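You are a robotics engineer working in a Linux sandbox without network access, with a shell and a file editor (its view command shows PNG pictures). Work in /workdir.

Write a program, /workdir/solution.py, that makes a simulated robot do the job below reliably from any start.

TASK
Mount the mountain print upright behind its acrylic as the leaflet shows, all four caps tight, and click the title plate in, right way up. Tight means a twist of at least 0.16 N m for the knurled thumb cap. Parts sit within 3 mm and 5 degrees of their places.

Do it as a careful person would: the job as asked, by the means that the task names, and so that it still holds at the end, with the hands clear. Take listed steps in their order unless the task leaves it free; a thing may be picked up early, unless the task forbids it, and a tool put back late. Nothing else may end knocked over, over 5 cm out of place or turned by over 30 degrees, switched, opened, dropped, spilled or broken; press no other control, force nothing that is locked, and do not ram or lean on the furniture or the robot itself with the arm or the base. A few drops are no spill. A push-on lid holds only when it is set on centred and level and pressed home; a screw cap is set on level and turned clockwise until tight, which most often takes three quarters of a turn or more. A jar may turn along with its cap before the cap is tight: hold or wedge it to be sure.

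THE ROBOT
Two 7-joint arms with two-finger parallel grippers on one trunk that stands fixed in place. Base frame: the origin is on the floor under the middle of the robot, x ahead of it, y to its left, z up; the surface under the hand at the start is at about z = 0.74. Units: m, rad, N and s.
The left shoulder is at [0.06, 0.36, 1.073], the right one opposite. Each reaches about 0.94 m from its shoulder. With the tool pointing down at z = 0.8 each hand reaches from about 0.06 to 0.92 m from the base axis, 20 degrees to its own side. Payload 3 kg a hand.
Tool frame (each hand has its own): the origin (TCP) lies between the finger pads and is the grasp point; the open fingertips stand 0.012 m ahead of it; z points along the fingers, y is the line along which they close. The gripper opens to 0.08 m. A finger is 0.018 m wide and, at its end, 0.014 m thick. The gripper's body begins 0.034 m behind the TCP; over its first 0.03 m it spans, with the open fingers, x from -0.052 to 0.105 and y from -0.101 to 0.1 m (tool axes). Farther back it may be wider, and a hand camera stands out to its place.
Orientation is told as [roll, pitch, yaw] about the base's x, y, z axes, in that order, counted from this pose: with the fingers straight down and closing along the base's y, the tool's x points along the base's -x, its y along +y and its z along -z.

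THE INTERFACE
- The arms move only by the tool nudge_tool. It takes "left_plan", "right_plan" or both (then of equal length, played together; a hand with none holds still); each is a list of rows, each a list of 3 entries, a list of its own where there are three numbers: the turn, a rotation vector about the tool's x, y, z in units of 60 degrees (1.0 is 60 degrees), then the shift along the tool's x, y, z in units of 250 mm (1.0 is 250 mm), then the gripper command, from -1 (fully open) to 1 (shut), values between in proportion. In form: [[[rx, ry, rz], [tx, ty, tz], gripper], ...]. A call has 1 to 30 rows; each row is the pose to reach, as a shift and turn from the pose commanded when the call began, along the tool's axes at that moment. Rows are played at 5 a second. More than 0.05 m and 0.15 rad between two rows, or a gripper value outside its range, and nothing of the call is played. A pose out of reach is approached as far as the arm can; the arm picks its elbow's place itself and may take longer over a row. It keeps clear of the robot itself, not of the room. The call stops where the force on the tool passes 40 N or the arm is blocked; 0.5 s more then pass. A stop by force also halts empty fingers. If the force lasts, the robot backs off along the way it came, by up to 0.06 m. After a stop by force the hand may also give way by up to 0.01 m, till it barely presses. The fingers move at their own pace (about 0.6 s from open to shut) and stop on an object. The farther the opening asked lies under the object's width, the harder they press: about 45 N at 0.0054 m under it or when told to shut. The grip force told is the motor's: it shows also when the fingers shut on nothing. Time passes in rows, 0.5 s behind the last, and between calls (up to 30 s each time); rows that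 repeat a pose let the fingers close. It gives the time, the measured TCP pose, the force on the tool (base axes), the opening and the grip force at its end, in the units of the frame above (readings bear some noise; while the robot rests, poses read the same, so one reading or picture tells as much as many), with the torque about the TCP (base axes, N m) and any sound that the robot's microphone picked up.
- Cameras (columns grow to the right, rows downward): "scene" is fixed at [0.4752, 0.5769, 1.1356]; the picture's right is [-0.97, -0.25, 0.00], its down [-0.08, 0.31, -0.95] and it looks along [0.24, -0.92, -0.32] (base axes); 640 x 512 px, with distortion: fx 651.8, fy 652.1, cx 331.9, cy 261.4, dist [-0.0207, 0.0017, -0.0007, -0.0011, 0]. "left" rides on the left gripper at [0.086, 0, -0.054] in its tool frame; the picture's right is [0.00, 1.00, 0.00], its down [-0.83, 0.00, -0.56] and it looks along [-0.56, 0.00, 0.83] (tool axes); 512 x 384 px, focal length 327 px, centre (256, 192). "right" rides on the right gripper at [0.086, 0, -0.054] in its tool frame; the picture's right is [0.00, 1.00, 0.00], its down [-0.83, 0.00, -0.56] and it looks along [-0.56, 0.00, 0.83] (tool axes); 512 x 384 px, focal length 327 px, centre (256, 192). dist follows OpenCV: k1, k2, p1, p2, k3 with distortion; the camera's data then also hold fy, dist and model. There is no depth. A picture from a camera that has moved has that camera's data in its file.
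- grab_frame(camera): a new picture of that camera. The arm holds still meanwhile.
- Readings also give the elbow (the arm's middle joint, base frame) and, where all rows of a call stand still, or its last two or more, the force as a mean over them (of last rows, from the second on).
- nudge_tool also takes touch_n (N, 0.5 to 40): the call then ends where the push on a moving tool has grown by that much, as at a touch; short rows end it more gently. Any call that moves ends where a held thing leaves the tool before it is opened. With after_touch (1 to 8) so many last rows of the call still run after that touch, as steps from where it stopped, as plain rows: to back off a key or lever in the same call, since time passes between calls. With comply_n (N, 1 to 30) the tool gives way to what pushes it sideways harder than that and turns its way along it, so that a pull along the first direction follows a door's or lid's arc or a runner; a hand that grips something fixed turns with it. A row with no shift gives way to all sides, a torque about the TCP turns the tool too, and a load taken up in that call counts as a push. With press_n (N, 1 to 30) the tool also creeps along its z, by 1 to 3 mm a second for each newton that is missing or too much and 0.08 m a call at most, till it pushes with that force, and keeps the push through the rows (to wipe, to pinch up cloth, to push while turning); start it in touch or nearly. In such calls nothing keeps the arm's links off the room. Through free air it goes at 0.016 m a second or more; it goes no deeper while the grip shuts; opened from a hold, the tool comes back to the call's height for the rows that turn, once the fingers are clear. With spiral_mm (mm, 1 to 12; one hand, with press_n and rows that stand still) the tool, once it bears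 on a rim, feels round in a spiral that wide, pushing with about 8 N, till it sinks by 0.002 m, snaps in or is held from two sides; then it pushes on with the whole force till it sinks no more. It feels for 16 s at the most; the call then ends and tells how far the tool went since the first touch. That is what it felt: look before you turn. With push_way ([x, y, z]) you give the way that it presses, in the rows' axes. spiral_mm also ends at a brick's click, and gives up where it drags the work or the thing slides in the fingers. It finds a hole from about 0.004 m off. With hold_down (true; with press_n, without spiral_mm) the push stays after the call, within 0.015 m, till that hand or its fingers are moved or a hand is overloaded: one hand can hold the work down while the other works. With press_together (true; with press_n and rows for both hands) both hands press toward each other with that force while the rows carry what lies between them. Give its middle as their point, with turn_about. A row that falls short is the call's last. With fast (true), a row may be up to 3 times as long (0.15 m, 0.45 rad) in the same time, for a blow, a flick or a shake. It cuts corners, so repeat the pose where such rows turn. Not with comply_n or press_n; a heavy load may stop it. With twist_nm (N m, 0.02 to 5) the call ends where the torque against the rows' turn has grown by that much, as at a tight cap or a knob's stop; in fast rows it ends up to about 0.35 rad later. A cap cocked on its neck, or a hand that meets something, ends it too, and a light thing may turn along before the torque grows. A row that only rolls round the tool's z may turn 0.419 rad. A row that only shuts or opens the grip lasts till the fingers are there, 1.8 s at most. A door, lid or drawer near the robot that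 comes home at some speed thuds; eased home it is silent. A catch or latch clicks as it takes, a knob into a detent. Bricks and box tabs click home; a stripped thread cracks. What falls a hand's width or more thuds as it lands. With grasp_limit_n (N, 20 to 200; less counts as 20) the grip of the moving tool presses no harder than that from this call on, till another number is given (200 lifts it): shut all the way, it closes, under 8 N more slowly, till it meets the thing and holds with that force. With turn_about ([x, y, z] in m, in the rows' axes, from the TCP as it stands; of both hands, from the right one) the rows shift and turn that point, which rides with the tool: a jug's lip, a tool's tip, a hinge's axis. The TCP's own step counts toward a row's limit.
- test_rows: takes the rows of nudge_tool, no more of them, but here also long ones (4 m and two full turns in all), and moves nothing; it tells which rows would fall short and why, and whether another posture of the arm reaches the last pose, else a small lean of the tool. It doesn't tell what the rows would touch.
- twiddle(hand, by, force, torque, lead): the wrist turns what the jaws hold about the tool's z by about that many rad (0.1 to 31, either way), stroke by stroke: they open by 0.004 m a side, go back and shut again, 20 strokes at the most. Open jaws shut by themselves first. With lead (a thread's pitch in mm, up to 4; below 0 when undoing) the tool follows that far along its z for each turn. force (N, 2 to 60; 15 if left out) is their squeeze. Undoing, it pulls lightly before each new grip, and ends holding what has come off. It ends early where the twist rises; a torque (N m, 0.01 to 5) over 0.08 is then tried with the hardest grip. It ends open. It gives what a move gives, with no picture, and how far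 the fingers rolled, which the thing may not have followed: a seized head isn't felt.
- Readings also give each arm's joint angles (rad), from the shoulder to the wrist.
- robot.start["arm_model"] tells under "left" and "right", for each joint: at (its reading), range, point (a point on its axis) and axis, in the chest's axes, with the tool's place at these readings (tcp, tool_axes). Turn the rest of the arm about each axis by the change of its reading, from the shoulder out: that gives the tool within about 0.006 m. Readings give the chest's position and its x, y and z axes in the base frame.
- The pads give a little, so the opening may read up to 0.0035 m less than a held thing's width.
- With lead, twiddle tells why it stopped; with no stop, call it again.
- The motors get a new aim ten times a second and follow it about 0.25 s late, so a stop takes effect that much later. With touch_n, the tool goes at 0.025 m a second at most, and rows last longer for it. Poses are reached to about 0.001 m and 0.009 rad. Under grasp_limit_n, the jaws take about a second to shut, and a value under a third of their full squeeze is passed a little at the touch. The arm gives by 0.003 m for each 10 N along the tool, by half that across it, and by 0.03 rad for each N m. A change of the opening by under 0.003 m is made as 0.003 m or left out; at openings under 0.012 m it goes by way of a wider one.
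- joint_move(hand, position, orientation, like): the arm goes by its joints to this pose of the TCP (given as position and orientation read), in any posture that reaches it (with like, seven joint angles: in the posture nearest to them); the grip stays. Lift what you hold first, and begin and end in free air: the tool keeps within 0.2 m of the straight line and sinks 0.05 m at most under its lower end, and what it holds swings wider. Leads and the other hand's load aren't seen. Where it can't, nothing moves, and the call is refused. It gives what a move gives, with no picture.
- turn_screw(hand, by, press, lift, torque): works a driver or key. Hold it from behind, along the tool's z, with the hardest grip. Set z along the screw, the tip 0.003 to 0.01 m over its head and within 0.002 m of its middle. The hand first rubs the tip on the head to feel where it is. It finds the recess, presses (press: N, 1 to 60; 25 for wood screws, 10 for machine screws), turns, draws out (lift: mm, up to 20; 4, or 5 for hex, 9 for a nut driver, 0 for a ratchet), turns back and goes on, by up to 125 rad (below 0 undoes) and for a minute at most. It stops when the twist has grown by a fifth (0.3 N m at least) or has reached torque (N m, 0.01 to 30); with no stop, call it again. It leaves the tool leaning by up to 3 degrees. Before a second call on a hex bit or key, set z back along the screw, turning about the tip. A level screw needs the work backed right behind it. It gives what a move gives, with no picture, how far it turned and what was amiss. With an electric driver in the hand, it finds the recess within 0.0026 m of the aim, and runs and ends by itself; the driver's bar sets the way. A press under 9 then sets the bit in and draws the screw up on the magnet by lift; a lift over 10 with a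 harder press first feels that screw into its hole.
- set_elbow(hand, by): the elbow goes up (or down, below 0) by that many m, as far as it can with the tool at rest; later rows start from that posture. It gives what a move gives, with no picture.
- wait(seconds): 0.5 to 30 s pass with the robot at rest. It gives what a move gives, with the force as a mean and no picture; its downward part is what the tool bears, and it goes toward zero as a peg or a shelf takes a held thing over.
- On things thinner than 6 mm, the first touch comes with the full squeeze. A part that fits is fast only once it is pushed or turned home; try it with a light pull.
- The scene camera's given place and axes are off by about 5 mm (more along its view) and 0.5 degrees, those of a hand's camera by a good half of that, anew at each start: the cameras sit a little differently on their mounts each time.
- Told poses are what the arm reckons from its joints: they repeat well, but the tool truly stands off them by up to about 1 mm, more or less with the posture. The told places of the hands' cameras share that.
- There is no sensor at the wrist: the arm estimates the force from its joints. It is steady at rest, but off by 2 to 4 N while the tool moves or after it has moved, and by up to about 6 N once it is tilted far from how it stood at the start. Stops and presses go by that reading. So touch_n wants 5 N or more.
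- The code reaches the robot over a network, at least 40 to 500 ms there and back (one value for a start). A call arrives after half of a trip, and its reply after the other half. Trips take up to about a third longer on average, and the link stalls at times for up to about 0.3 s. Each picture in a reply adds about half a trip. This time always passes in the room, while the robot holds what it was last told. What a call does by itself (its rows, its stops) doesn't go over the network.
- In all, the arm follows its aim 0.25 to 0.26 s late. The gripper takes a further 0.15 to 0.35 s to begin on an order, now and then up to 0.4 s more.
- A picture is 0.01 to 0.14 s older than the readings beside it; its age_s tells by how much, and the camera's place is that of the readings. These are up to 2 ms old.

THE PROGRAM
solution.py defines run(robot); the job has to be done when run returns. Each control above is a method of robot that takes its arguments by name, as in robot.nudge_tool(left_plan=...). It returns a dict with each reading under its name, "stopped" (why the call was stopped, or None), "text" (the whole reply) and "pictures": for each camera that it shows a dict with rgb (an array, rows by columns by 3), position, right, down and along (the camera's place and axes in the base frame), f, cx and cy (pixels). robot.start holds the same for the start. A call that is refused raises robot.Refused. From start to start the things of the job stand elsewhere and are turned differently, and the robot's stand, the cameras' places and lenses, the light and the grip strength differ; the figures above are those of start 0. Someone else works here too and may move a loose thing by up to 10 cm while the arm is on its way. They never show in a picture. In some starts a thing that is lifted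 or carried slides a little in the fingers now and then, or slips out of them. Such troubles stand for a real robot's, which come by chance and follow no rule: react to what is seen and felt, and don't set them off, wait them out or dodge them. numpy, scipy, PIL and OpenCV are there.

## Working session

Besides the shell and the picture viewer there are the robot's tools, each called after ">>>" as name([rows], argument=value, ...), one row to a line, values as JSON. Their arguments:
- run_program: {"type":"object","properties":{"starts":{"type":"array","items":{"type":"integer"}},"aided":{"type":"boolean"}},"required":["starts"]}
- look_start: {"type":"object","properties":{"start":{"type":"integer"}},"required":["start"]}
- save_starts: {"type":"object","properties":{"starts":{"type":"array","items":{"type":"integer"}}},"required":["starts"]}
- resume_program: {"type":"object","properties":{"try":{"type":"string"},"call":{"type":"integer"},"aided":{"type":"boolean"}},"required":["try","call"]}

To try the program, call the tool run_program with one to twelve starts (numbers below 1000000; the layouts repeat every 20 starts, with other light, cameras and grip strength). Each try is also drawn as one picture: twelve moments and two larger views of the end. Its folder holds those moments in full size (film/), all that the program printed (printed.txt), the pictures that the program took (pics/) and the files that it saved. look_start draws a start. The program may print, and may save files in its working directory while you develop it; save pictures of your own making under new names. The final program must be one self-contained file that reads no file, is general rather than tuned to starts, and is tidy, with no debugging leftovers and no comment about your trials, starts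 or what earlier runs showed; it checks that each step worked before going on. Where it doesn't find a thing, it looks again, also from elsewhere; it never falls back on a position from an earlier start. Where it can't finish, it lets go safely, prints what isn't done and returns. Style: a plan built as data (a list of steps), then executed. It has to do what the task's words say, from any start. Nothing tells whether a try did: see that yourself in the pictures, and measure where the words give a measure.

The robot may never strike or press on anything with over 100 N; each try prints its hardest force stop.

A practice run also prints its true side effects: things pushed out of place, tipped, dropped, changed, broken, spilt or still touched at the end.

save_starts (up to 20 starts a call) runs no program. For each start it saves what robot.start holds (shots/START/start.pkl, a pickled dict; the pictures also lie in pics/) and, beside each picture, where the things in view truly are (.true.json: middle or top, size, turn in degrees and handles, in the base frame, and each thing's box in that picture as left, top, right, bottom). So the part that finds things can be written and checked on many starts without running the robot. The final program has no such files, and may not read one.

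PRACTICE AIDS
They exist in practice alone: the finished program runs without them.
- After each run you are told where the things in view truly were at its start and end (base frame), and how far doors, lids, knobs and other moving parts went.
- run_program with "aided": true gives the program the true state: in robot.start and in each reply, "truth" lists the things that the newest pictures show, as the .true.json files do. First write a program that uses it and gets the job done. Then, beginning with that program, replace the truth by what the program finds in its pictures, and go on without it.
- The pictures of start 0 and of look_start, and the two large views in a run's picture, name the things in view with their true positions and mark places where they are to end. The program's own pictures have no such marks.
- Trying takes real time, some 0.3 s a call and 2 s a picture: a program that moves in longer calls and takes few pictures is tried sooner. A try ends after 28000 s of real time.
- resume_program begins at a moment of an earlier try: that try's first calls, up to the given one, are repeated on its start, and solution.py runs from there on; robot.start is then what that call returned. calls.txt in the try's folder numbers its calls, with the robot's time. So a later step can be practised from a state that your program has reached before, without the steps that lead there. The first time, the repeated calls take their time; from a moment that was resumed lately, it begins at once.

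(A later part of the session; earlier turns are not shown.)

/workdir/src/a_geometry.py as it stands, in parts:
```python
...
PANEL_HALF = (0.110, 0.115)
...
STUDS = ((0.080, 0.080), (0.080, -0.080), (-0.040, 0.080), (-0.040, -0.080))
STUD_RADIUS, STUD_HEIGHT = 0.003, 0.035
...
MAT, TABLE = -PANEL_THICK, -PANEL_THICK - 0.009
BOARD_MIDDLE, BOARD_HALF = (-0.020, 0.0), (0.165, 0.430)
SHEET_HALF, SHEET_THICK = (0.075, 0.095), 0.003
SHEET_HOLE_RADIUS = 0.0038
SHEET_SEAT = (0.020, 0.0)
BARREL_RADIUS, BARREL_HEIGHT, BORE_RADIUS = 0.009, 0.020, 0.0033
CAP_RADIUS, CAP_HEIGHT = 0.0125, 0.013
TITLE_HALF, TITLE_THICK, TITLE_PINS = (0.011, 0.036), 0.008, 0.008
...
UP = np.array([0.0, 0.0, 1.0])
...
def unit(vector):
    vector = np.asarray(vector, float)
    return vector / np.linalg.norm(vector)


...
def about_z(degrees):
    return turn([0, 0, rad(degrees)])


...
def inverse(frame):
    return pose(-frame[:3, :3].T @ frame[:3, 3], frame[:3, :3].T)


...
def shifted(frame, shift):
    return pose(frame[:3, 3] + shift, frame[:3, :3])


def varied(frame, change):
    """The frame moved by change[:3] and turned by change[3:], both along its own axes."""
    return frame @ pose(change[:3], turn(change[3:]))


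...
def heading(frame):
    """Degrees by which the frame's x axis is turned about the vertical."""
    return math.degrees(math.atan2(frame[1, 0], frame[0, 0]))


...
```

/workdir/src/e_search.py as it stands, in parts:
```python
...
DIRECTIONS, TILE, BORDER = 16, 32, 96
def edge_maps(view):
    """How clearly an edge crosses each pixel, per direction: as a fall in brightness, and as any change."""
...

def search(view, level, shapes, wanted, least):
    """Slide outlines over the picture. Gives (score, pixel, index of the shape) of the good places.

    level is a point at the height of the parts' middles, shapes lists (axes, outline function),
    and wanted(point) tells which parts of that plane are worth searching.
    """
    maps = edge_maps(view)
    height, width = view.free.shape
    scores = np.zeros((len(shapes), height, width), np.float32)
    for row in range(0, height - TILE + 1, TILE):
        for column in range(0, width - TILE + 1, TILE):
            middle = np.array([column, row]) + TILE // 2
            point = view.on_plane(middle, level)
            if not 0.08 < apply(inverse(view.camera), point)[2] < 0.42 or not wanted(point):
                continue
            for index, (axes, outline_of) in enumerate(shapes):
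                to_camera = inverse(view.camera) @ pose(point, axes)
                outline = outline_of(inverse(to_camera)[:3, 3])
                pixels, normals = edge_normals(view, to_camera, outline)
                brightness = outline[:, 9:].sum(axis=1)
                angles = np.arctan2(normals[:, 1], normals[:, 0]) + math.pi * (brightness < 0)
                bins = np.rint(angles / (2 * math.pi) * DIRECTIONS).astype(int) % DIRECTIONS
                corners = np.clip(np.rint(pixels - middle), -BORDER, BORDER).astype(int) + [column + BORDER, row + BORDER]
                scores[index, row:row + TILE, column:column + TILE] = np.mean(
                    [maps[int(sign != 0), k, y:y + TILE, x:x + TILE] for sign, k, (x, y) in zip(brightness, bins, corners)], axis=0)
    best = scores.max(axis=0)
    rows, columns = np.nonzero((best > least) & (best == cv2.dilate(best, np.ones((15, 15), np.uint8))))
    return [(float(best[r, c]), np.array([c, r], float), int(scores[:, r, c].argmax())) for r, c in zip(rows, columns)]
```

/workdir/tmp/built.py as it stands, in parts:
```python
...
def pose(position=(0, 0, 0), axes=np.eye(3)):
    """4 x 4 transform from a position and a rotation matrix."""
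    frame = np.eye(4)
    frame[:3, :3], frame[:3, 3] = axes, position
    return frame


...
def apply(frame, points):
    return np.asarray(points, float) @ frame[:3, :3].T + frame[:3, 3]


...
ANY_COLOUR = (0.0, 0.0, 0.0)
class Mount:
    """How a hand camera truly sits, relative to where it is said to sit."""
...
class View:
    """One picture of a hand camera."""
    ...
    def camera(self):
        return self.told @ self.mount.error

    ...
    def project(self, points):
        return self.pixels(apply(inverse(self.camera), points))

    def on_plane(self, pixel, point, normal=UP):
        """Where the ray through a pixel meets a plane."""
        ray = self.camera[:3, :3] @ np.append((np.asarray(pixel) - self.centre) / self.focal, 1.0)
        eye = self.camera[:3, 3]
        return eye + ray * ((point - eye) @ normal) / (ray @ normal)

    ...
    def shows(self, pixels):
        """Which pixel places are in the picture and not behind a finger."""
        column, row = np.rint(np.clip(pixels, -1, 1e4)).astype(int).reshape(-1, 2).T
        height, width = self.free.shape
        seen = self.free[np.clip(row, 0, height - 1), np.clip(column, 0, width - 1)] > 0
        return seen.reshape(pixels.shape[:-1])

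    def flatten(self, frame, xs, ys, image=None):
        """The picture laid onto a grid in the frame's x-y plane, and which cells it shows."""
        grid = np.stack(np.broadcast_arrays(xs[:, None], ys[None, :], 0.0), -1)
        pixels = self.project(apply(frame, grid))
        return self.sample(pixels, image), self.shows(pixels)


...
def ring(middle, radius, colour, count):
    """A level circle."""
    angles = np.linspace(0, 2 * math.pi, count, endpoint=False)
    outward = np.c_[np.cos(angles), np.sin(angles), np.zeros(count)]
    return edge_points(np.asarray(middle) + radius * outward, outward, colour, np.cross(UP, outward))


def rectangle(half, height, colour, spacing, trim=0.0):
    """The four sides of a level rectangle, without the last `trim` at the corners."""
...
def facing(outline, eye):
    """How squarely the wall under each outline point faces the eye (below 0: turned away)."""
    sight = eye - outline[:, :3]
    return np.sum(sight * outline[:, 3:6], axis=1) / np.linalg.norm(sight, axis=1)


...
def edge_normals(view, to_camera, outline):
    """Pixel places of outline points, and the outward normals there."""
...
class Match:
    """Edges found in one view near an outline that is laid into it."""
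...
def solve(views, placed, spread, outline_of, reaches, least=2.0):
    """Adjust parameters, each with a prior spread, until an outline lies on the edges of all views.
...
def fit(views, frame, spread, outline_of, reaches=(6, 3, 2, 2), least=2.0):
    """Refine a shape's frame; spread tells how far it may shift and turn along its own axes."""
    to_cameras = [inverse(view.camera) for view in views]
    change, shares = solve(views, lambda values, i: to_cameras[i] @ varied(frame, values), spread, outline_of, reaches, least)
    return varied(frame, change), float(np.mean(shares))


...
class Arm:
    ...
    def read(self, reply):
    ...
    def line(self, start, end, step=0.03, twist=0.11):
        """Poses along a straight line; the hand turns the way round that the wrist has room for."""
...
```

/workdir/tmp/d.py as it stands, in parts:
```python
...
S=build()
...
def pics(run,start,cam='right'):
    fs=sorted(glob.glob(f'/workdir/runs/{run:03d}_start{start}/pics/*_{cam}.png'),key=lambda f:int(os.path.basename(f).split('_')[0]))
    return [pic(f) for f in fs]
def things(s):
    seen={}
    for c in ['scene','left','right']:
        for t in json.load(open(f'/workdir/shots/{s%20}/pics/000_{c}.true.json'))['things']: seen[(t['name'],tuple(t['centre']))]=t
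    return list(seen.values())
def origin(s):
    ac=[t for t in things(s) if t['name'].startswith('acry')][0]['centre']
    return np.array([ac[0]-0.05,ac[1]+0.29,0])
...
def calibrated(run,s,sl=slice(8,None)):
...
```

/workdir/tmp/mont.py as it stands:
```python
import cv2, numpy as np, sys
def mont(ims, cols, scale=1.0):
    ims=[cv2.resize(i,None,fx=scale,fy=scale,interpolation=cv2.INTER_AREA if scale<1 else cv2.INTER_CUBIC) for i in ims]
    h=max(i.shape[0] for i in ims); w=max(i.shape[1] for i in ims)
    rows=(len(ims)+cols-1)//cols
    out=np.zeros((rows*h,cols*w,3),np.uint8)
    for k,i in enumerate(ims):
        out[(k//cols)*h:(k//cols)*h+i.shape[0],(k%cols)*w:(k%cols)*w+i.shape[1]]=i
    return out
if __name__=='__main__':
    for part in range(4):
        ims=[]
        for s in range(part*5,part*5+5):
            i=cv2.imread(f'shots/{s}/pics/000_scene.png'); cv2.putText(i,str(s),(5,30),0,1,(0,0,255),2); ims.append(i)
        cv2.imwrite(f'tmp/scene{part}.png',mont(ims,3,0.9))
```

```bash
cd /workdir/tmp && cat > m3.py <<'E'
from d import *
V,P,q=calibrated(10,8)
ims=[]
for z in (0.749,0.757,0.761):
  for k,xs,ys in [(5,(-0.2,-0.07),(-0.06,0.28))]:
    v=V[k]; xs=np.arange(xs[1],xs[0],-0.00025); ys=np.arange(ys[1],ys[0],-0.00025)
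    im,ok=v.flatten(S.pose([*P[:2,3],z],P[:3,:3]),xs,ys); im=np.clip(im[:,:,::-1],0,255).astype(np.uint8).copy()
    def px(x,y): return (int((ys[0]-y)/0.00025),int((xs[0]-x)/0.00025))
    for y in (0.2,0.26): cv2.circle(im,px(-0.13,y),10,(0,0,255),1)
    cv2.rectangle(im,px(-0.144,0.036),px(-0.166,-0.036),(0,0,255),1)
    cv2.rectangle(im,px(-0.08,0.123),px(-0.118,0.09),(0,0,255),1)
    cv2.line(im,px(-0.185,0.3),px(-0.185,-0.1),(255,0,0),1)
    ims.append(im)
cv2.imwrite('a.png',mont(ims,1,0.8))
E
python m3.py
```

```text
(no output)
```

View /workdir/tmp/a.png

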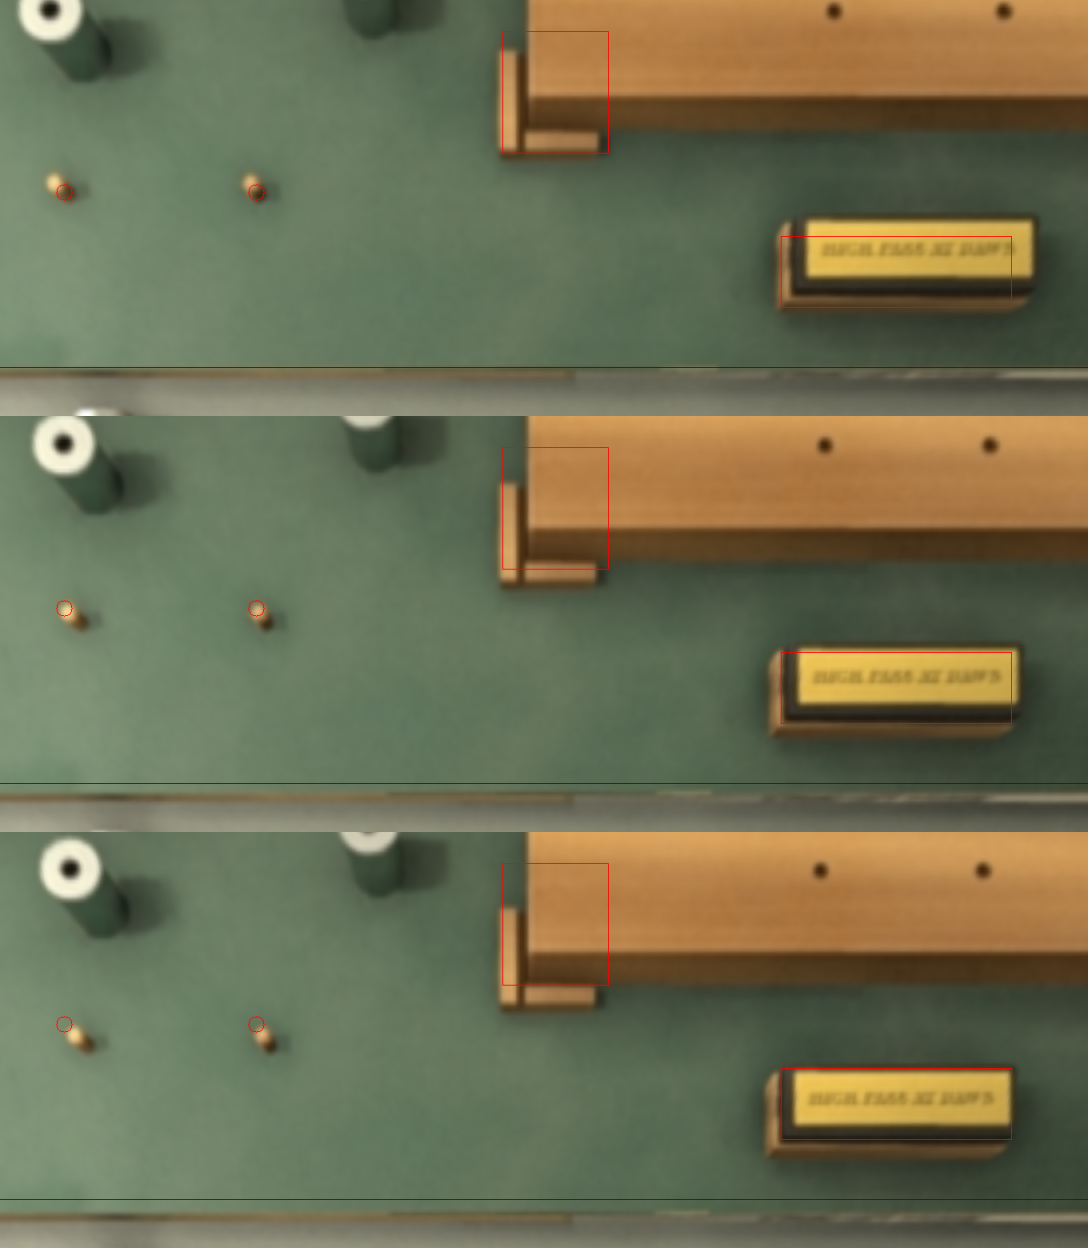

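```bash
cd /workdir
cat >> src/e_search.py <<'E'
def glints(view, level):
    """Bright colourless streaks as long as a lying barrel. Gives (pixel, direction) of each."""
    cell = 0.001
    steps = np.arange(-0.25, 0.25, cell)
    middle = pose(view.on_plane(view.centre, level))
    flat, shown = view.flatten(middle, steps, steps)
    plain = 1.5 * flat.min(axis=2) - 0.5 * flat.max(axis=2)
    raised = cv2.morphologyEx(plain, cv2.MORPH_TOPHAT, cv2.getStructuringElement(cv2.MORPH_ELLIPSE, (29, 29)))
    raised *= cv2.erode(shown.astype(np.uint8), np.ones((3, 3), np.uint8))
    strong = (raised > 22) & (raised > 0.4 * cv2.dilate(raised, np.ones((15, 15), np.uint8)))
    count, labels, stats, _ = cv2.connectedComponentsWithStats(cv2.dilate(strong.astype(np.uint8), np.ones((3, 3), np.uint8)))
    slopes = np.stack(np.gradient(plain), -1)
    found = []
    for label in np.flatnonzero((stats[:, cv2.CC_STAT_AREA] > 60) & (stats[:, cv2.CC_STAT_AREA] < 600)):
        cells = np.argwhere((labels == label) & strong)
        inner = np.linalg.norm(cells - cells.mean(axis=0), axis=1) < 7
        spread, directions = np.linalg.eigh(np.cov(slopes[tuple(cells[inner].T)].T, bias=True)) if inner.sum() > 12 else ((1, 1), np.eye(2))
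        along, across = (cells @ directions).T * cell
        length = np.percentile(along, 98) - np.percentile(along, 2)
        if spread[0] < 0.25 * spread[1] and 0.015 < length < 0.025 and np.ptp(across) < 0.02:
            centre = directions @ [(along.max() + along.min()) / 2, across.mean()] + steps[0]
            found.append((view.project(apply(middle, np.append(centre, 0))), np.append(directions[:, 0], 0)))
    return found


E
cd tmp && cat > s2.py <<'E'
from d import *
for s in [0,4,8,10,13,16,17,18]:
    V,P,q=calibrated(10,s); o=origin(s)
    T=[t for t in things(s) if t['name'][:4] in('knur','spac')]
    out=[]
    for k,v in enumerate(V[2:]):
        lv=np.array([0,0,0.757])
        for px,a in S.glints(v,lv):
            p=v.on_plane(px,lv); d=[np.linalg.norm(p[:2]-t['centre'][:2]) for t in T]; j=np.argmin(d); r=p-o
            if d[j]<0.015 and T[j]['tilt']>45: out.append('%d:OK(%.0f,%.0f,%.0f/%d)'%(k+2,*((p-T[j]['centre'])[:2]*1000),np.degrees(np.arctan2(a[1],a[0]))%180,(T[j]['yaw']+90)%180))
            elif r[0]<0.18: out.append('%d:[%.2f,%.2f]'%(k+2,r[0],r[1]))
    print(s,' '.join(out))
E
python s2.py
```

```text
0 2:[-0.01,0.13] 2:[-0.01,0.20] 4:[-0.12,0.20] 4:[-0.08,0.11] 4:[-0.01,0.08] 4:[0.08,0.36] 4:[0.10,0.11] 5:[-0.14,0.02] 5:[-0.10,0.11] 5:[0.12,0.08] 6:[-0.14,0.02] 6:[-0.10,-0.10] 6:[-0.08,-0.02] 6:[0.12,-0.08] 8:[-0.11,-0.20] 8:[-0.01,-0.09] 8:[-0.01,0.09] 9:[-0.11,-0.21] 9:[0.11,0.08] 10:[0.15,-0.12] 11:[-0.09,-0.02] 12:[-0.13,0.02] 12:[-0.07,0.24] 12:[-0.02,-0.07] 12:[0.11,-0.07] 13:[-0.01,-0.10] 13:[0.11,0.09] 14:[-0.19,-0.06] 14:[-0.13,0.02] 14:[-0.09,-0.02]
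4 2:OK(-1,0,90/90) 2:[0.09,0.34] 3:[0.08,0.34] 4:[-0.12,0.20] 4:[-0.12,0.26] 4:[-0.01,-0.09] 4:[-0.01,0.08] 4:[0.09,0.36] 5:[-0.17,-0.04] 5:[-0.03,0.34] 5:[0.12,0.08] 6:[-0.16,-0.02] 6:[-0.16,-0.20] 6:[-0.10,-0.10] 6:[-0.10,0.10] 6:[0.12,-0.08] 7:[-0.10,-0.10] 8:[-0.13,-0.19] 8:[-0.01,-0.09] 8:[-0.01,0.09] 8:[0.17,0.01] 9:[0.12,0.08] 10:[-0.13,0.03] 10:[-0.13,0.04] 10:[0.16,-0.12] 10:[0.18,0.09] 10:[0.18,0.04] 11:[0.16,-0.12] 11:[0.17,0.09] 12:[-0.11,0.25] 12:[-0.02,-0.07] 12:[0.13,0.16] 12:[0.16,0.20] 13:[-0.13,-0.19] 13:[-0.10,-0.11] 13:[0.11,0.09] 14:[-0.12,-0.02] 14:[-0.09,-0.02] 14:[0.16,0.08]
8 2:OK(-1,5,10/9) 2:[0.08,0.34] 3:[0.08,0.34] 4:[-0.01,0.08] 4:[0.10,0.11] 4:[0.16,-0.01] 5:OK(0,-0,11/9) 5:[-0.18,0.23] 5:[0.11,0.11] 5:[0.12,0.08] 6:[-0.10,-0.10] 6:[-0.06,0.13] 6:[0.12,-0.08] 8:[-0.11,-0.20] 8:[-0.05,0.13] 8:[-0.01,-0.09] 8:[-0.01,0.09] 9:[-0.10,-0.21] 9:[0.12,0.08] 10:[-0.14,0.03] 10:[-0.13,0.04] 10:[-0.09,0.10] 12:[-0.12,-0.02] 12:[-0.12,0.25] 12:[0.12,-0.07] 12:[0.13,0.16] 13:[0.11,0.09] 14:[-0.16,0.18] 14:[-0.10,0.01] 14:[-0.09,-0.01] 14:[0.18,-0.01]
10 2:OK(-5,-1,100/98) 3:OK(-3,-1,99/98) 4:[-0.12,0.20] 4:[-0.12,0.26] 4:[-0.01,-0.09] 4:[-0.01,0.08] 4:[0.10,0.11] 4:[0.18,0.19] 5:[-0.10,-0.12] 5:[-0.00,-0.10] 5:[0.10,0.11] 5:[0.12,0.08] 6:[-0.10,-0.10] 6:[-0.10,0.10] 6:[-0.08,0.03] 6:[0.12,-0.08] 7:[0.10,-0.33] 8:[-0.11,-0.20] 8:[-0.11,0.02] 8:[-0.01,-0.09] 8:[-0.01,0.09] 8:[0.12,0.13] 9:[0.12,0.08] 9:[0.14,0.04] 10:[0.18,0.08] 11:[0.15,-0.08] 12:[-0.11,0.25] 12:[-0.09,0.03] 13:[-0.13,0.02] 13:[0.04,0.25] 13:[0.11,0.09] 13:[0.12,-0.11] 14:[-0.17,-0.08] 14:[-0.12,0.04] 14:[-0.10,0.05] 14:[-0.09,-0.01] 14:[-0.09,0.04] 14:[-0.01,-0.09]
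13 3:[0.08,0.34] 3:[0.16,0.17] 4:[-0.12,0.26] 4:[-0.01,0.08] 4:[0.07,0.36] 4:[0.15,-0.02] 5:[-0.17,-0.08] 5:[-0.14,0.02] 5:[0.10,0.11] 5:[0.12,0.08] 6:[-0.14,0.02] 6:[-0.10,0.10] 6:[-0.08,0.12] 6:[0.12,-0.08] 8:[-0.03,0.19] 8:[-0.01,-0.09] 8:[-0.01,0.09] 8:[0.13,-0.13] 9:[-0.13,-0.02] 9:[-0.11,-0.19] 10:[-0.13,0.03] 11:[0.06,0.13] 11:[0.10,0.10] 12:[-0.13,0.02] 12:[-0.11,0.24] 12:[-0.02,-0.07] 13:[-0.10,-0.08] 13:[0.01,0.12] 13:[0.11,0.09] 14:[-0.13,0.02] 14:[-0.09,-0.01] 14:[-0.01,0.12]
16 2:[0.05,0.11] 3:[-0.09,0.43] 4:[-0.12,0.26] 4:[-0.09,-0.03] 4:[-0.01,0.08] 4:[0.06,-0.12] 4:[0.16,-0.01] 4:[0.16,0.02] 5:[-0.10,0.11] 5:[0.10,0.11] 5:[0.12,0.08] 6:[-0.12,-0.33] 6:[-0.10,0.10] 6:[-0.00,-0.11] 6:[0.12,-0.08] 7:[-0.01,-0.06] 7:[0.10,-0.33] 8:[-0.15,0.00] 8:[-0.11,-0.20] 8:[-0.01,-0.09] 8:[-0.01,0.09] 9:[-0.11,-0.21] 10:[-0.01,-0.25] 10:[0.14,-0.25] 11:[-0.09,-0.03] 11:[-0.09,0.03] 11:[-0.09,0.10] 11:[0.14,0.22] 12:[-0.09,0.03] 12:[-0.01,-0.10] 12:[0.12,-0.07] 12:[0.14,-0.04] 13:[-0.13,0.02] 13:[-0.02,-0.11] 13:[0.09,-0.21] 13:[0.11,0.09] 14:[-0.15,0.00] 14:[-0.10,0.10] 14:[-0.09,-0.01] 14:[0.10,0.13]
17 2:OK(-5,-1,90/89) 4:[-0.12,0.20] 4:[-0.08,0.11] 4:[-0.01,0.08] 4:[0.18,-0.12] 5:[-0.08,0.11] 5:[0.05,0.26] 5:[0.10,0.11] 5:[0.12,0.08] 6:[-0.16,0.00] 6:[-0.14,0.02] 6:[-0.10,0.10] 6:[-0.10,-0.10] 6:[0.12,-0.08] 8:[-0.11,-0.19] 8:[-0.01,-0.09] 8:[-0.01,0.09] 9:[-0.10,-0.21] 9:[0.12,0.08] 10:[-0.13,0.03] 11:[0.14,-0.22] 11:[0.16,0.11] 12:[-0.11,0.24] 12:[-0.02,-0.07] 12:[-0.02,0.12] 12:[0.16,0.22] 12:[0.17,0.08] 13:[-0.13,0.02] 13:[-0.11,-0.19] 13:[0.11,0.09] 14:[-0.13,0.02]
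18 2:[-0.09,0.13] 3:[0.12,0.13] 4:[-0.01,-0.09] 4:[-0.01,0.08] 4:[0.10,0.11] 5:[-0.17,-0.03] 5:[-0.17,-0.00] 5:[0.00,-0.01] 5:[0.12,0.08] 6:[-0.10,-0.10] 6:[-0.08,0.03] 6:[0.08,-0.25] 6:[0.12,-0.08] 7:[-0.00,-0.06] 7:[0.05,-0.43] 7:[0.10,-0.32] 7:[0.13,-0.38] 8:[-0.11,-0.20] 8:[-0.04,0.12] 8:[-0.01,-0.08] 8:[-0.01,0.09] 9:[-0.11,-0.20] 9:[0.14,0.04] 10:[-0.16,0.06] 10:[-0.15,-0.07] 12:[-0.15,0.01] 12:[-0.09,0.03] 12:[0.12,-0.07] 13:[-0.13,-0.15] 13:[0.11,0.10] 14:[-0.16,-0.09] 14:[-0.10,0.10] 14:[-0.09,-0.12] 14:[-0.09,-0.01] 14:[0.10,0.13] 14:[0.16,-0.01]
```

```bash
cd /workdir && python - <<'E'
f='/workdir/src/e_search.py'; s=open(f).read()
s=s.replace('''def search(view, level, shapes, wanted, least):
    """Slide outlines over the picture. Gives (score, pixel, index of the shape) of the good places.

    level is a point at the height of the parts' middles, shapes lists (axes, outline function),
    and wanted(point) tells which parts of that plane are worth searching.
    """
    maps = edge_maps(view)
    height, width = view.free.shape
    scores = np.zeros((len(shapes), height, width), np.float32)
    for row in range(0, height - TILE + 1, TILE):
        for column in range(0, width - TILE + 1, TILE):
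            middle = np.array([column, row]) + TILE // 2
            point = view.on_plane(middle, level)
            if not 0.08 < apply(inverse(view.camera), point)[2] < 0.42 or not wanted(point):
                continue
            for index, (axes, outline_of) in enumerate(shapes):
                to_camera = inverse(view.camera) @ pose(point, axes)
                outline = outline_of(inverse(to_camera)[:3, 3])
                pixels, normals = edge_normals(view, to_camera, outline)
                brightness = outline[:, 9:].sum(axis=1)
                angles = np.arctan2(normals[:, 1], normals[:, 0]) + math.pi * (brightness < 0)
                bins = np.rint(angles / (2 * math.pi) * DIRECTIONS).astype(int) % DIRECTIONS
                corners = np.clip(np.rint(pixels - middle), -BORDER, BORDER).astype(int) + [column + BORDER, row + BORDER]
                scores[index, row:row + TILE, column:column + TILE] = np.mean(
                    [maps[int(sign != 0), k, y:y + TILE, x:x + TILE] for sign, k, (x, y) in zip(brightness, bins, corners)], axis=0)
    best = scores.max(axis=0)
    rows, columns = np.nonzero((best > least) & (best == cv2.dilate(best, np.ones((15, 15), np.uint8))))
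    return [(float(best[r, c]), np.array([c, r], float), int(scores[:, r, c].argmax())) for r, c in zip(rows, columns)]
''','''def template(view, frame, outline_of):
    """An outline's points, their pixel places, and which of the edge maps each of them belongs in."""
    to_camera = inverse(view.camera) @ frame
    outline = outline_of(inverse(to_camera)[:3, 3])
    pixels, normals = edge_normals(view, to_camera, outline)
    brightness = outline[:, 9:].sum(axis=1)
    angles = np.arctan2(normals[:, 1], normals[:, 0]) + math.pi * (brightness < 0)
    bins = np.rint(angles / (2 * math.pi) * DIRECTIONS).astype(int) % DIRECTIONS
    return apply(frame, outline[:, :3]), pixels, (np.abs(brightness) > 0.5).astype(int), bins


def search(view, maps, place_of, outline_of, least):
    """Slide an upright part's outline over the picture. Gives (score, pixel of its middle) of good places.

    place_of(pixel) tells where the part's middle would be if it showed there, or None.
    """
    scores = np.zeros(view.free.shape, np.float32)
    for row in range(0, scores.shape[0] - TILE + 1, TILE):
        for column in range(0, scores.shape[1] - TILE + 1, TILE):
            middle = np.array([column, row]) + TILE // 2
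            point = place_of(middle)
            if point is None or not 0.07 < apply(inverse(view.camera), point)[2] < 0.42:
                continue
            _, pixels, kinds, bins = template(view, pose(point), outline_of)
            corners = np.clip(np.rint(pixels - middle), -BORDER, BORDER).astype(int) + [column + BORDER, row + BORDER]
            windows = [maps[kind, k, y:y + TILE, x:x + TILE] for kind, k, (x, y) in zip(kinds, bins, corners)]
            scores[row:row + TILE, column:column + TILE] = np.mean(windows, axis=0)
    rows, columns = np.nonzero((scores > least) & (scores == cv2.dilate(scores, np.ones((21, 21), np.uint8))))
    return [(float(scores[r, c]), np.array([c, r], float)) for r, c in zip(rows, columns)]


def sweep(views, frame, outline_of, reach, step, yaws):
    """The best of a grid of shifts and turns of a flat shape in its own plane, and its score."""
    steps = np.arange(-reach, reach + step / 2, step)
    shifts = np.stack(np.meshgrid(steps, steps, [0.0]), -1).reshape(-1, 3) @ frame[:3, :3].T
    turned = [frame @ pose(axes=about_z(yaw)) for yaw in yaws]
    scores = np.zeros((len(turned), len(shifts)))
    for view in views:
        maps = edge_maps(view)
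        for row, candidate in zip(scores, turned):
            points, _, kinds, bins = template(view, candidate, outline_of)
            pixels = np.rint(view.project(points[None] + shifts[:, None])) + BORDER
            x, y = np.clip(pixels, 0, np.array(maps.shape[:1:-1]) - 1).astype(int).transpose(2, 0, 1)
            row += maps[kinds, bins, y, x].mean(axis=1) / len(views)
    yaw, shift = np.unravel_index(scores.argmax(), scores.shape)
    return shifted(turned[yaw], shifts[shift]), float(scores.max())
''')
s=s.replace('''        spread, directions = np.linalg.eigh(np.cov(slopes[tuple(cells[inner].T)].T, bias=True)) if inner.sum() > 12 else ((1, 1), np.eye(2))
''','''        inside, colour = slopes[tuple(cells[inner].T)], flat[tuple(cells.T)].sum(axis=0)
        if len(inside) < 12 or colour.min() < 0.75 * colour.max():
            continue
        spread, directions = np.linalg.eigh(inside.T @ inside)
''')
s=s.replace("    return found\n\n\n",'''    return found


def blobs(view, level, is_wanted, cell, span):
    """Patches of a colour on a level plane. Gives (frame with x along the short side, sizes, filled share)."""
    steps = np.arange(-span, span, cell)
    middle = pose(view.on_plane(view.centre, level))
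    flat, shown = view.flatten(middle, steps, steps)
    hue, saturation, value = cv2.cvtColor(flat / 255, cv2.COLOR_RGB2HSV).transpose(2, 0, 1)
    mask = cv2.morphologyEx((is_wanted(hue, saturation, value) & shown).astype(np.uint8), cv2.MORPH_OPEN, np.ones((3, 3), np.uint8))
    found = []
    for contour in cv2.findContours(mask, cv2.RETR_EXTERNAL, cv2.CHAIN_APPROX_NONE)[0]:
        centre, sizes, yaw = cv2.minAreaRect(np.ascontiguousarray(contour[:, 0, ::-1]))
        frame = middle @ pose(np.append(np.array(centre) * cell + steps[0], 0), about_z(yaw + 90 * (sizes[0] > sizes[1])))
        found.append((frame, np.sort(sizes) * cell, cv2.contourArea(contour) / max(sizes[0] * sizes[1], 1)))
    return found


''')
open(f,'w').write(s)
E
cat > src/f_bench.py <<'E'
# ---------------------------------------------------------------------------
# What is known about the bench, and how much room a hand has on it
# ---------------------------------------------------------------------------
class Block:
    """An obstacle with a rounded outline that reaches down from the top face in which its frame lies."""

    def __init__(self, frame, half=(0.0, 0.0), radius=0.0):
        self.back, self.half, self.radius = inverse(frame), np.array(half), radius

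    def beside(self, points):
        """Distance from the outline, seen from above (below 0: inside)."""
        over = np.abs(apply(self.back, points)[..., :2]) - self.half
        return np.linalg.norm(np.maximum(over, 0), axis=-1) + np.minimum(over.max(axis=-1), 0) - self.radius

    def gaps(self, points):
        beside, above = self.beside(points), points @ self.back[2, :3] + self.back[2, 3]
        return np.where((beside > 0) & (above > 0), np.hypot(beside, above), np.maximum(beside, above))


class Part:
    """A part of the kit. Barrels and caps have their frame in the middle, flat parts in the top face."""

    SIZES = {"barrel": (BARREL_RADIUS, BARREL_HEIGHT), "cap": (CAP_RADIUS, CAP_HEIGHT)}

    def __init__(self, kind, frame):
        self.kind, self.frame = kind, frame

    @property
    def point(self):
        return self.frame[:3, 3]

    @property
    def upright(self):
        return self.frame[2, 2] > 0.7

    def block(self):
        if self.kind not in self.SIZES:
            return Block(self.frame, TITLE_HALF if self.kind == "title" else SHEET_HALF)
        radius, length = self.SIZES[self.kind]
        if self.upright:
            return Block(pose(self.point + UP * length / 2), radius=radius)
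        axis = self.frame[:3, 2]
        return Block(pose(self.point + UP * radius, np.c_[axis, np.cross(UP, axis), UP]), (length / 2, radius))


def box_points(xs, ys, zs, spacing):
    """Points on the faces of a box."""
    axes = [np.linspace(low, high, math.ceil(abs(high - low) / spacing) + 1) for low, high in (xs, ys, zs)]
    grid = np.stack(np.meshgrid(*axes, indexing="ij"), -1)
    face = np.ones(grid.shape[:3], bool)
    face[1:-1, 1:-1, 1:-1] = False
    return grid[face]


def hand_points(opening):
    """Points on the hand in the tool's frame, each with the extra room that it wants."""
    fingers = [box_points((-0.009, 0.009), (side * opening / 2, side * (opening / 2 + thick)), zs, 0.005)
               for side in (-1, 1) for thick, zs in ((0.015, (0.004, 0.012)), (0.019, (-0.010, 0.0)), (0.027, (-0.034, -0.014)))]
    body = [box_points((-0.020, 0.020), (-0.101, 0.101), (-0.046, -0.034), 0.008),
            box_points((-0.032, 0.032), (-0.101, 0.101), (-0.100, -0.056), 0.012),
            box_points((-0.052, -0.032), (-0.030, 0.030), (-0.090, -0.045), 0.010),
            box_points((0.072, 0.112), (-0.018, 0.018), (-0.086, -0.045), 0.008),
            box_points((-0.055, 0.055), (-0.055, 0.055), (-0.260, -0.130), 0.030)]
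    fingers, body = np.vstack(fingers), np.vstack(body)
    return np.vstack([fingers, body]), np.r_[np.zeros(len(fingers)), np.full(len(body), 0.003)]


class Bench:
    """The work board with its panel, and the parts that have been seen on it."""

    def __init__(self, panel, wood_hue):
        self.panel, self.wood_hue = panel, wood_hue
        self.loose, self.mounted = [], []

    def frame(self, x, y, z=0.0):
        return self.panel @ pose((x, y, z))

    def point(self, x, y, z=0.0):
        return apply(self.panel, (x, y, z))

    def floors(self):
        """The surfaces that things can stand on, from the top one down."""
        return [Block(self.panel, PANEL_HALF), Block(self.frame(*BOARD_MIDDLE, MAT), BOARD_HALF),
                Block(self.frame(0, 0, TABLE), (2.0, 2.0))]

    def jig(self):
        """Studs, corner brackets, title holder, pegs, sheet rests, and a keep-out slope toward the leaflet."""
        signs = (-1, 1)
        blocks = [Block(self.frame(*stud, STUD_HEIGHT), radius=STUD_RADIUS) for stud in STUDS]
        blocks += [Block(self.frame(0.108 * i, 0.1085 * j, MAT + 0.011), (0.016, 0.016)) for i in signs for j in signs]
        blocks += [Block(self.frame(-0.155, 0, MAT + 0.010), TITLE_HALF)]
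        blocks += [Block(self.frame(-0.130, y, MAT + 0.008), radius=0.0025) for y in (0.20, 0.26, 0.32, 0.38)]
        blocks += [Block(self.frame(RESTS[0], RESTS[1] * i + 0.04 * j, REST_TOP), (REST_HALF, 0.005)) for i in signs for j in signs]
        blocks += [Block(self.frame(0.465 + 0.02 * k, 0, TABLE + 0.035 * (k + 1)), (0.3, 0.6)) for k in range(8)]
        return blocks

    def obstacles(self, but=None):
        return self.jig() + [part.block() for part in self.loose + self.mounted if part is not but]

    def floor_under(self, point):
        return next(-floor.back[2, 3] for floor in self.floors() if floor.beside(point) < 0.001 or floor.half[0] > 1)

    def clearance(self, tool, opening, but=None):
        """The least gap between the hand at this pose and everything else."""
        points, extra = hand_points(opening)
        points = apply(tool, points)
        low = points[:, 2] < self.panel[2, 3] + STUD_HEIGHT + 0.02
        low |= apply(inverse(self.panel), points)[:, 0] > BOARD_MIDDLE[0] + BOARD_HALF[0]
        if not low.any():
            return 0.02
        points, extra = points[low], extra[low]
        floors = min(np.min(floor.gaps(points) - extra) for floor in self.floors())
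        return min([floors + 0.002] + [np.min(block.gaps(points) - extra) for block in self.obstacles(but)])

    def hidden(self, point, eye, but=None, margin=0.0):
        """Whether something stands between the eye and a point."""
        ray = point + np.linspace(0, 0.09, 31)[:, None] * unit(eye - point)
        return any(block.gaps(ray).min() < margin for block in self.obstacles(but) + self.floors()[:1])

    def near(self, point, reach):
        return [part for part in self.loose if np.linalg.norm((part.point - point)[:2]) < reach]

    def nearest(self, kind, point, reach=np.inf):
        parts = [part for part in self.near(point, reach) if part.kind == kind]
        return min(parts, key=lambda part: np.linalg.norm(part.point - point), default=None)


E
cat > src/g_finders.py <<'E'
# ---------------------------------------------------------------------------
# Finding the panel and the parts
# ---------------------------------------------------------------------------
WORK_HEIGHT = 0.766
LEVEL_SHIFT = [0.004, 0.004, 0, 0, 0, 0]
TOP_OUTLINES = {"barrel": barrel_top_outline, "cap": cap_top_outline}


def is_wood(hue, saturation, value):
    return (hue > 10) & (hue < 48) & (saturation > 0.3) & (value > 0.15)


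def find_panel(view):
    """The panel's rough frame and the hue of its wood, or None."""
    for frame, sizes, filled in blobs(view, UP * WORK_HEIGHT, is_wood, 0.002, 0.5):
        if filled < 0.7 or sizes[0] < 0.2 or sizes[1] > 0.29:
            continue
        guesses = [sweep([view], frame @ pose(axes=about_z(90 * k)), panel_outline, 0.021, 0.0015, (-3, -1.5, 0, 1.5, 3))[0] for k in range(4)]
        fits = [fit([view], guess, [0.005, 0.005, 0.008, 0.01, 0.01, 0.03], panel_outline, (8, 4, 3, 2, 2)) for guess in guesses]
        panel, share = max(fits, key=lambda found: found[1])
        if share > 0.65:
            steps = np.linspace(-0.09, 0.09, 20)
            colour = np.median(view.flatten(panel, steps, steps)[0], axis=(0, 1))[None, None] / 255
            return pose(panel[:3, 3], about_z(heading(panel))), float(cv2.cvtColor(colour, cv2.COLOR_RGB2HSV)[0, 0, 0])
    return None


def calibrate(views, panel, panel_spread, outline_of=panel_outline):
    """Fit the camera's mount, and within panel_spread the panel, to several views. Gives the panel and the shares."""
    mount = views[0].mount
    cameras = [view.camera for view in views]

    def placed(values, index):
        return inverse(varied(cameras[index], values[:6])) @ varied(panel, values[6:])

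    values, shares = solve(views, placed, [0.004] * 3 + [0.008] * 3 + list(panel_spread), outline_of, (16, 10, 6, 4, 3, 2, 2))
    mount.error = varied(mount.error, values[:6])
    return varied(panel, values[6:]), shares


def standing_places(bench, view, pixel, height):
    """Where a point at some height over its floor can be, if it shows at this pixel."""
    places = []
    for floor in bench.floors():
        point = view.on_plane(pixel, UP * (height - floor.back[2, 3]))
        if abs(bench.floor_under(point) + height - point[2]) < 0.001 and bench.floors()[1].beside(point) < 0.15:
            places.append(point)
    return places


def find_standing(bench, view):
    """The barrels and caps that stand upright in a view."""
    maps, found = edge_maps(view), []
    for kind, outline_of in TOP_OUTLINES.items():
        length = Part.SIZES[kind][1]

        def place_of(pixel):
            return next(iter(standing_places(bench, view, pixel, length / 2)), None)

        for _, pixel in search(view, maps, place_of, outline_of, 0.62):
            middle = place_of(pixel)
            if middle is None:
                continue
            top = view.project(middle + UP * length / 2)
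            fits = [fit([view], pose(point - UP * length / 2), LEVEL_SHIFT, outline_of, (3, 2, 2))
                    for point in standing_places(bench, view, top, length)]
            frame, share = max(fits, key=lambda found: found[1] - size_error(view, found[0], outline_of), default=(None, 0))
            if share > 0.7:
                found.append(Part(kind, frame))
    return found


def size_error(view, frame, outline_of):
    """Mean pixels by which an outline misses the edges."""
    to_camera = inverse(view.camera) @ frame
    misses = Match(view, to_camera, outline_of(inverse(to_camera)[:3, 3]), 3).misses(to_camera)
    return float(np.median(np.abs(misses))) if len(misses) else 3.0


def find_lying(bench, view, standing):
    """The barrels that lie on their side in a view."""
    found, eye = [], view.camera[:3, 3]
    others = bench.jig() + [part.block() for part in standing + bench.mounted + bench.loose if part.upright]
    for pixel, axis in glints(view, bench.point(0, 0, TABLE + 2 * BARREL_RADIUS)):
        for top in standing_places(bench, view, pixel, 1.85 * BARREL_RADIUS)[-1:]:
            ray = top + np.linspace(-0.012, 0.06, 30)[:, None] * unit(eye - top)
            if min(block.gaps(ray).min() for block in others) < 0.001 or np.linalg.norm(eye - top) > 0.4:
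                continue
            guess = pose(top - UP * 0.85 * BARREL_RADIUS, np.c_[UP, np.cross(axis, UP), axis])
            fits = [fit([view], varied(guess, [0, aside, 0, 0, 0, 0]), [0, 0.002, 0.002, 0.02, 0, 0], barrel_outline, (4, 3, 2, 2), 1.2)
                    for aside in (-0.005, -0.0025, 0, 0.0025, 0.005)]
            frame, share = max(fits, key=lambda found: found[1])
            if share > 0.4:
                found.append(Part("barrel", frame))
    return found


def find_title(bench, view):
    """The title plate, laid level where its gold label shows, or None."""
    def is_gold(hue, saturation, value):
        return (hue > bench.wood_hue + 8) & (hue < 68) & (saturation > 0.3) & (value > 0.25)

    for frame, sizes, filled in blobs(view, bench.point(0, 0, MAT + TITLE_THICK + TITLE_PINS), is_gold, 0.001, 0.3):
        if filled > 0.6 and 0.005 < sizes[0] < 0.026 and 0.052 < sizes[1] < 0.08:
            if apply(inverse(bench.panel), frame[:3, 3])[0] < BOARD_MIDDLE[0] + BOARD_HALF[0]:
                return Part("title", frame)
    return None


def observe(bench, view):
    """Bring the list of small loose parts up to date with a view."""
    eye = view.camera[:3, 3]
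    flat_parts = [part.block() for part in bench.loose + bench.mounted if part.kind in ("print", "acrylic")]
    taken = flat_parts + bench.jig()[:len(STUDS)] + [part.block() for part in bench.mounted]
    title = find_title(bench, view)
    found = [part for part in find_standing(bench, view) if min(block.beside(part.point) for block in taken) > 0.003]
    found += [title] if title else []
    found += find_lying(bench, view, found)
    for part in list(bench.loose):
        if part.kind in ("print", "acrylic"):
            continue
        rim = part.point + ring(UP * 0.008, 0.04 if part.kind == "title" else 0.016, ANY_COLOUR, 8)[:, :3]
        in_plain_view = (np.linalg.norm(eye - part.point) < 0.26 and view.shows(view.project(rim)).all()
                         and not bench.hidden(part.point + UP * 0.01, eye, part, 0.002))
        seen_again = any(np.linalg.norm((new.point - part.point)[:2]) < 0.015 for new in found)
        if in_plain_view or seen_again or (title and part.kind == "title"):
            bench.loose.remove(part)
    bench.loose += found


def find_sheet(views, guess):
    """The frame of a sheet that lies level near the guess, or None."""
    frame, _ = sweep(views, guess, sheet_outline, 0.036, 0.0015, np.arange(-12, 13, 1.5))
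    frame, share = fit(views, frame, [0.003, 0.003, 0.0005, 0.003, 0.003, 0.03], sheet_outline, (4, 3, 2, 2), 1.2)
    return frame if share > 0.5 else None


def picture_colours(view, frame):
    """How blue a sheet's picture area is, and how much lighter its upper part is than its lower one."""
    flat, shown = view.flatten(frame, np.linspace(-0.055, 0.055, 24), np.linspace(-0.06, 0.06, 24))
    blue = (flat[..., 2] - flat[..., 0]) / (flat.sum(axis=2) + 1)
    lower, upper = (np.sum((flat.mean(axis=2) * shown)[rows]) / max(shown[rows].sum(), 1) for rows in (np.s_[:8], np.s_[-8:]))
    return float(np.mean(blue[shown])), float(upper - lower)


E
cat >> src/d_shapes.py <<'E'
def sheet_outline(eye):
    """The edges of a sheet that stand against the background, and its holes."""
    top = rectangle(SHEET_HALF, 0, ANY_COLOUR, 0.008, trim=0.006)
    top[facing(top, eye) > 0, 2] = -SHEET_THICK
    holes = [ring((x - SHEET_SEAT[0], y, -SHEET_THICK / 2), 0.9 * SHEET_HOLE_RADIUS, ANY_COLOUR, 8) for x, y in STUDS]
    return np.vstack([top] + holes)


E
python - <<'E'
f='/workdir/src/a_geometry.py'; s=open(f).read()
s=s.replace("SHEET_SEAT = (0.020, 0.0)\n","SHEET_SEAT = (0.020, 0.0)\nRESTS, REST_HALF, REST_TOP = (0.030, 0.290), 0.040, MAT + 0.025\n")
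open(f,'w').write(s)
E
cd tmp && cat > s3.py <<'E'
from d import *
import time
for s in [0,4,8,10,13,16,17,18]:
    m=S.Mount(); V=[S.View(p,m,0.08) for p in pics(10,s)]; o=origin(s); t0=time.time()
    if s==0: V=V[:-1]
    r=[S.find_panel(v) for v in V[:2]]
    print(s,[None if x is None else (((x[0][:3,3]-o-[.02,0,.766])*1000).round(0),round(S.heading(x[0]),1),round(x[1])) for x in r],round(time.time()-t0,1))
    P,hue=r[1]; P,q=S.calibrate(V[8:],P,[.008]*3+[0,0,.03]); B=S.Bench(P,hue)
    out=' P %s '%((P[:3,3]-o-[.02,0,.766])*1000).round(1)
    for side,v in ((1,V[3]),(-1,V[7])):
        f=S.find_sheet([v],B.frame(S.RESTS[0],side*S.RESTS[1],S.REST_TOP+0.003))
        out+=' sheet %s %.1f %s'%(((f[:3,3]-o-[.05,side*.29,.777])*1000).round(1),S.heading(f),np.round(S.picture_colours(v,f),2))
        B.loose.append(S.Part('print' if side>0 else 'acrylic',f))
    print(out); t0=time.time()
    for v in V[2:8]: S.observe(B,v)
    out=''; T=[t for t in things(s) if t['name'][:4] in('knur','spac','titl')]
    for p in B.loose[2:]:
        d=[np.linalg.norm(p.point[:2]-t['centre'][:2]) for t in T]; j=np.argmin(d)
        out+=' %s%s:%s'%(p.kind[0],'' if p.upright else 'L', '%.0f'%(d[j]*1000) if d[j]<0.015 else 'X%s'%(p.point-o).round(2))
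    print('  ',len(B.loose)-2,out,round(time.time()-t0,1))
E
python s3.py
```

```text
0 [(array([0., 1., 3.]), 0.4, 31), (array([2., 0., 5.]), 0.4, 31)] 1.4
 P [-0.7  0.6 -1.1]  sheet [-0.1  0.6 -1.9] 0.1 [ 0.26 99.63] sheet [ 0.6  1.1 -2.4] 0.1 [0.02 1.23]
   9  b:1 b:1 b:2 b:2 t:4 c:1 c:1 c:2 c:2 2.3
4 [(array([ 1.,  2., -3.]), 0.3, 29), (array([ 0.,  1., -1.]), 0.2, 29)] 1.4
 P [ 0.4  0.5 -0.4]  sheet [ 0.5  0.6 -1.5] -0.1 [ 0.23 96.1 ] sheet [ 1.8  0.3 -1.4] -0.1 [-0.02  1.05]
   9  bL:0 b:1 b:1 b:0 t:2 c:0 c:0 c:1 c:1 2.3
8 [(array([ 0., -1.,  0.]), -0.1, 32), (array([-0., -0.,  1.]), -0.2, 32)] 1.4
 P [ 0.5  0.3 -0.3]  sheet [ 0.6  0.8 -1.2] 0.1 [  0.22 100.67] sheet [ 1.6  0.5 -2. ] -0.1 [-0.03 -0.15]
   10  b:1 bL:X[ 0.15 -0.01  0.76] b:1 b:1 bL:1 t:1 c:1 c:1 c:1 c:0 2.4
10 [(array([-2.,  4.,  1.]), 0.2, 32), (array([1., 3., 0.]), 0.2, 32)] 1.4
 P [ 0.8  0.2 -0.2]  sheet [ 0.8  0.5 -1.4] 0.0 [ 0.29 91.21] sheet [ 1.7 -0.  -1.6] -0.2 [0.04 1.3 ]
   9  b:1 bL:1 b:0 b:1 t:3 c:1 c:1 c:1 c:1 2.3
13 [(array([ 5.,  1., -6.]), 0.1, 27), (array([ 4.,  1., -6.]), 0.1, 28)] 1.4
 P [ 0.9 -0.4 -0.4]  sheet [ 1.7  0.1 -1.5] -0.1 [  0.21 100.43] sheet [ 1.8 -0.9 -1.1] -0.2 [-0.05  0.58]
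   9  b:1 b:1 b:0 b:1 c:0 c:1 c:1 c:0 t:2 2.3
16 [(array([-1.,  5.,  5.]), 0.1, 34), (array([-0.,  5.,  6.]), -0.0, 35)] 1.3
 P [ 0.1  0.6 -0.6]  sheet [ 0.   0.6 -1.5] 0.1 [  0.26 102.39] sheet [ 0.3  0.8 -1.9] 0.1 [0.03 1.17]
   10  b:0 b:0 b:2 bL:X[ 0.15 -0.01  0.76] b:1 t:2 c:1 c:1 c:1 c:1 2.3
17 [(array([-3., -5.,  6.]), 0.1, 30), (array([-1., -5.,  7.]), 0.1, 29)] 1.3
 P [-0.  -0.7 -0. ]  sheet [ 0.6 -0.4 -0.4] -0.1 [ 0.25 86.52] sheet [ 0.2 -0.9 -0.9] -0.0 [-0.03 -2.  ]
   10  b:1 bL:3 b:1 b:1 t:1 bL:X[-0.16 -0.    0.76] c:1 c:1 c:1 c:1 2.3
18 [None, (array([-2.,  6.,  2.]), 0.2, 33)] 0.7
 P [ 0.1  2.1 -0.5]  sheet [-0.1  2.  -1.7] -0.2 [  0.27 102.69] sheet [ 1.7  1.6 -1.7] -0.4 [ 0.03 -0.57]
   9  b:1 b:3 b:1 b:2 t:2 c:3 c:3 c:2 c:2 2.3
```

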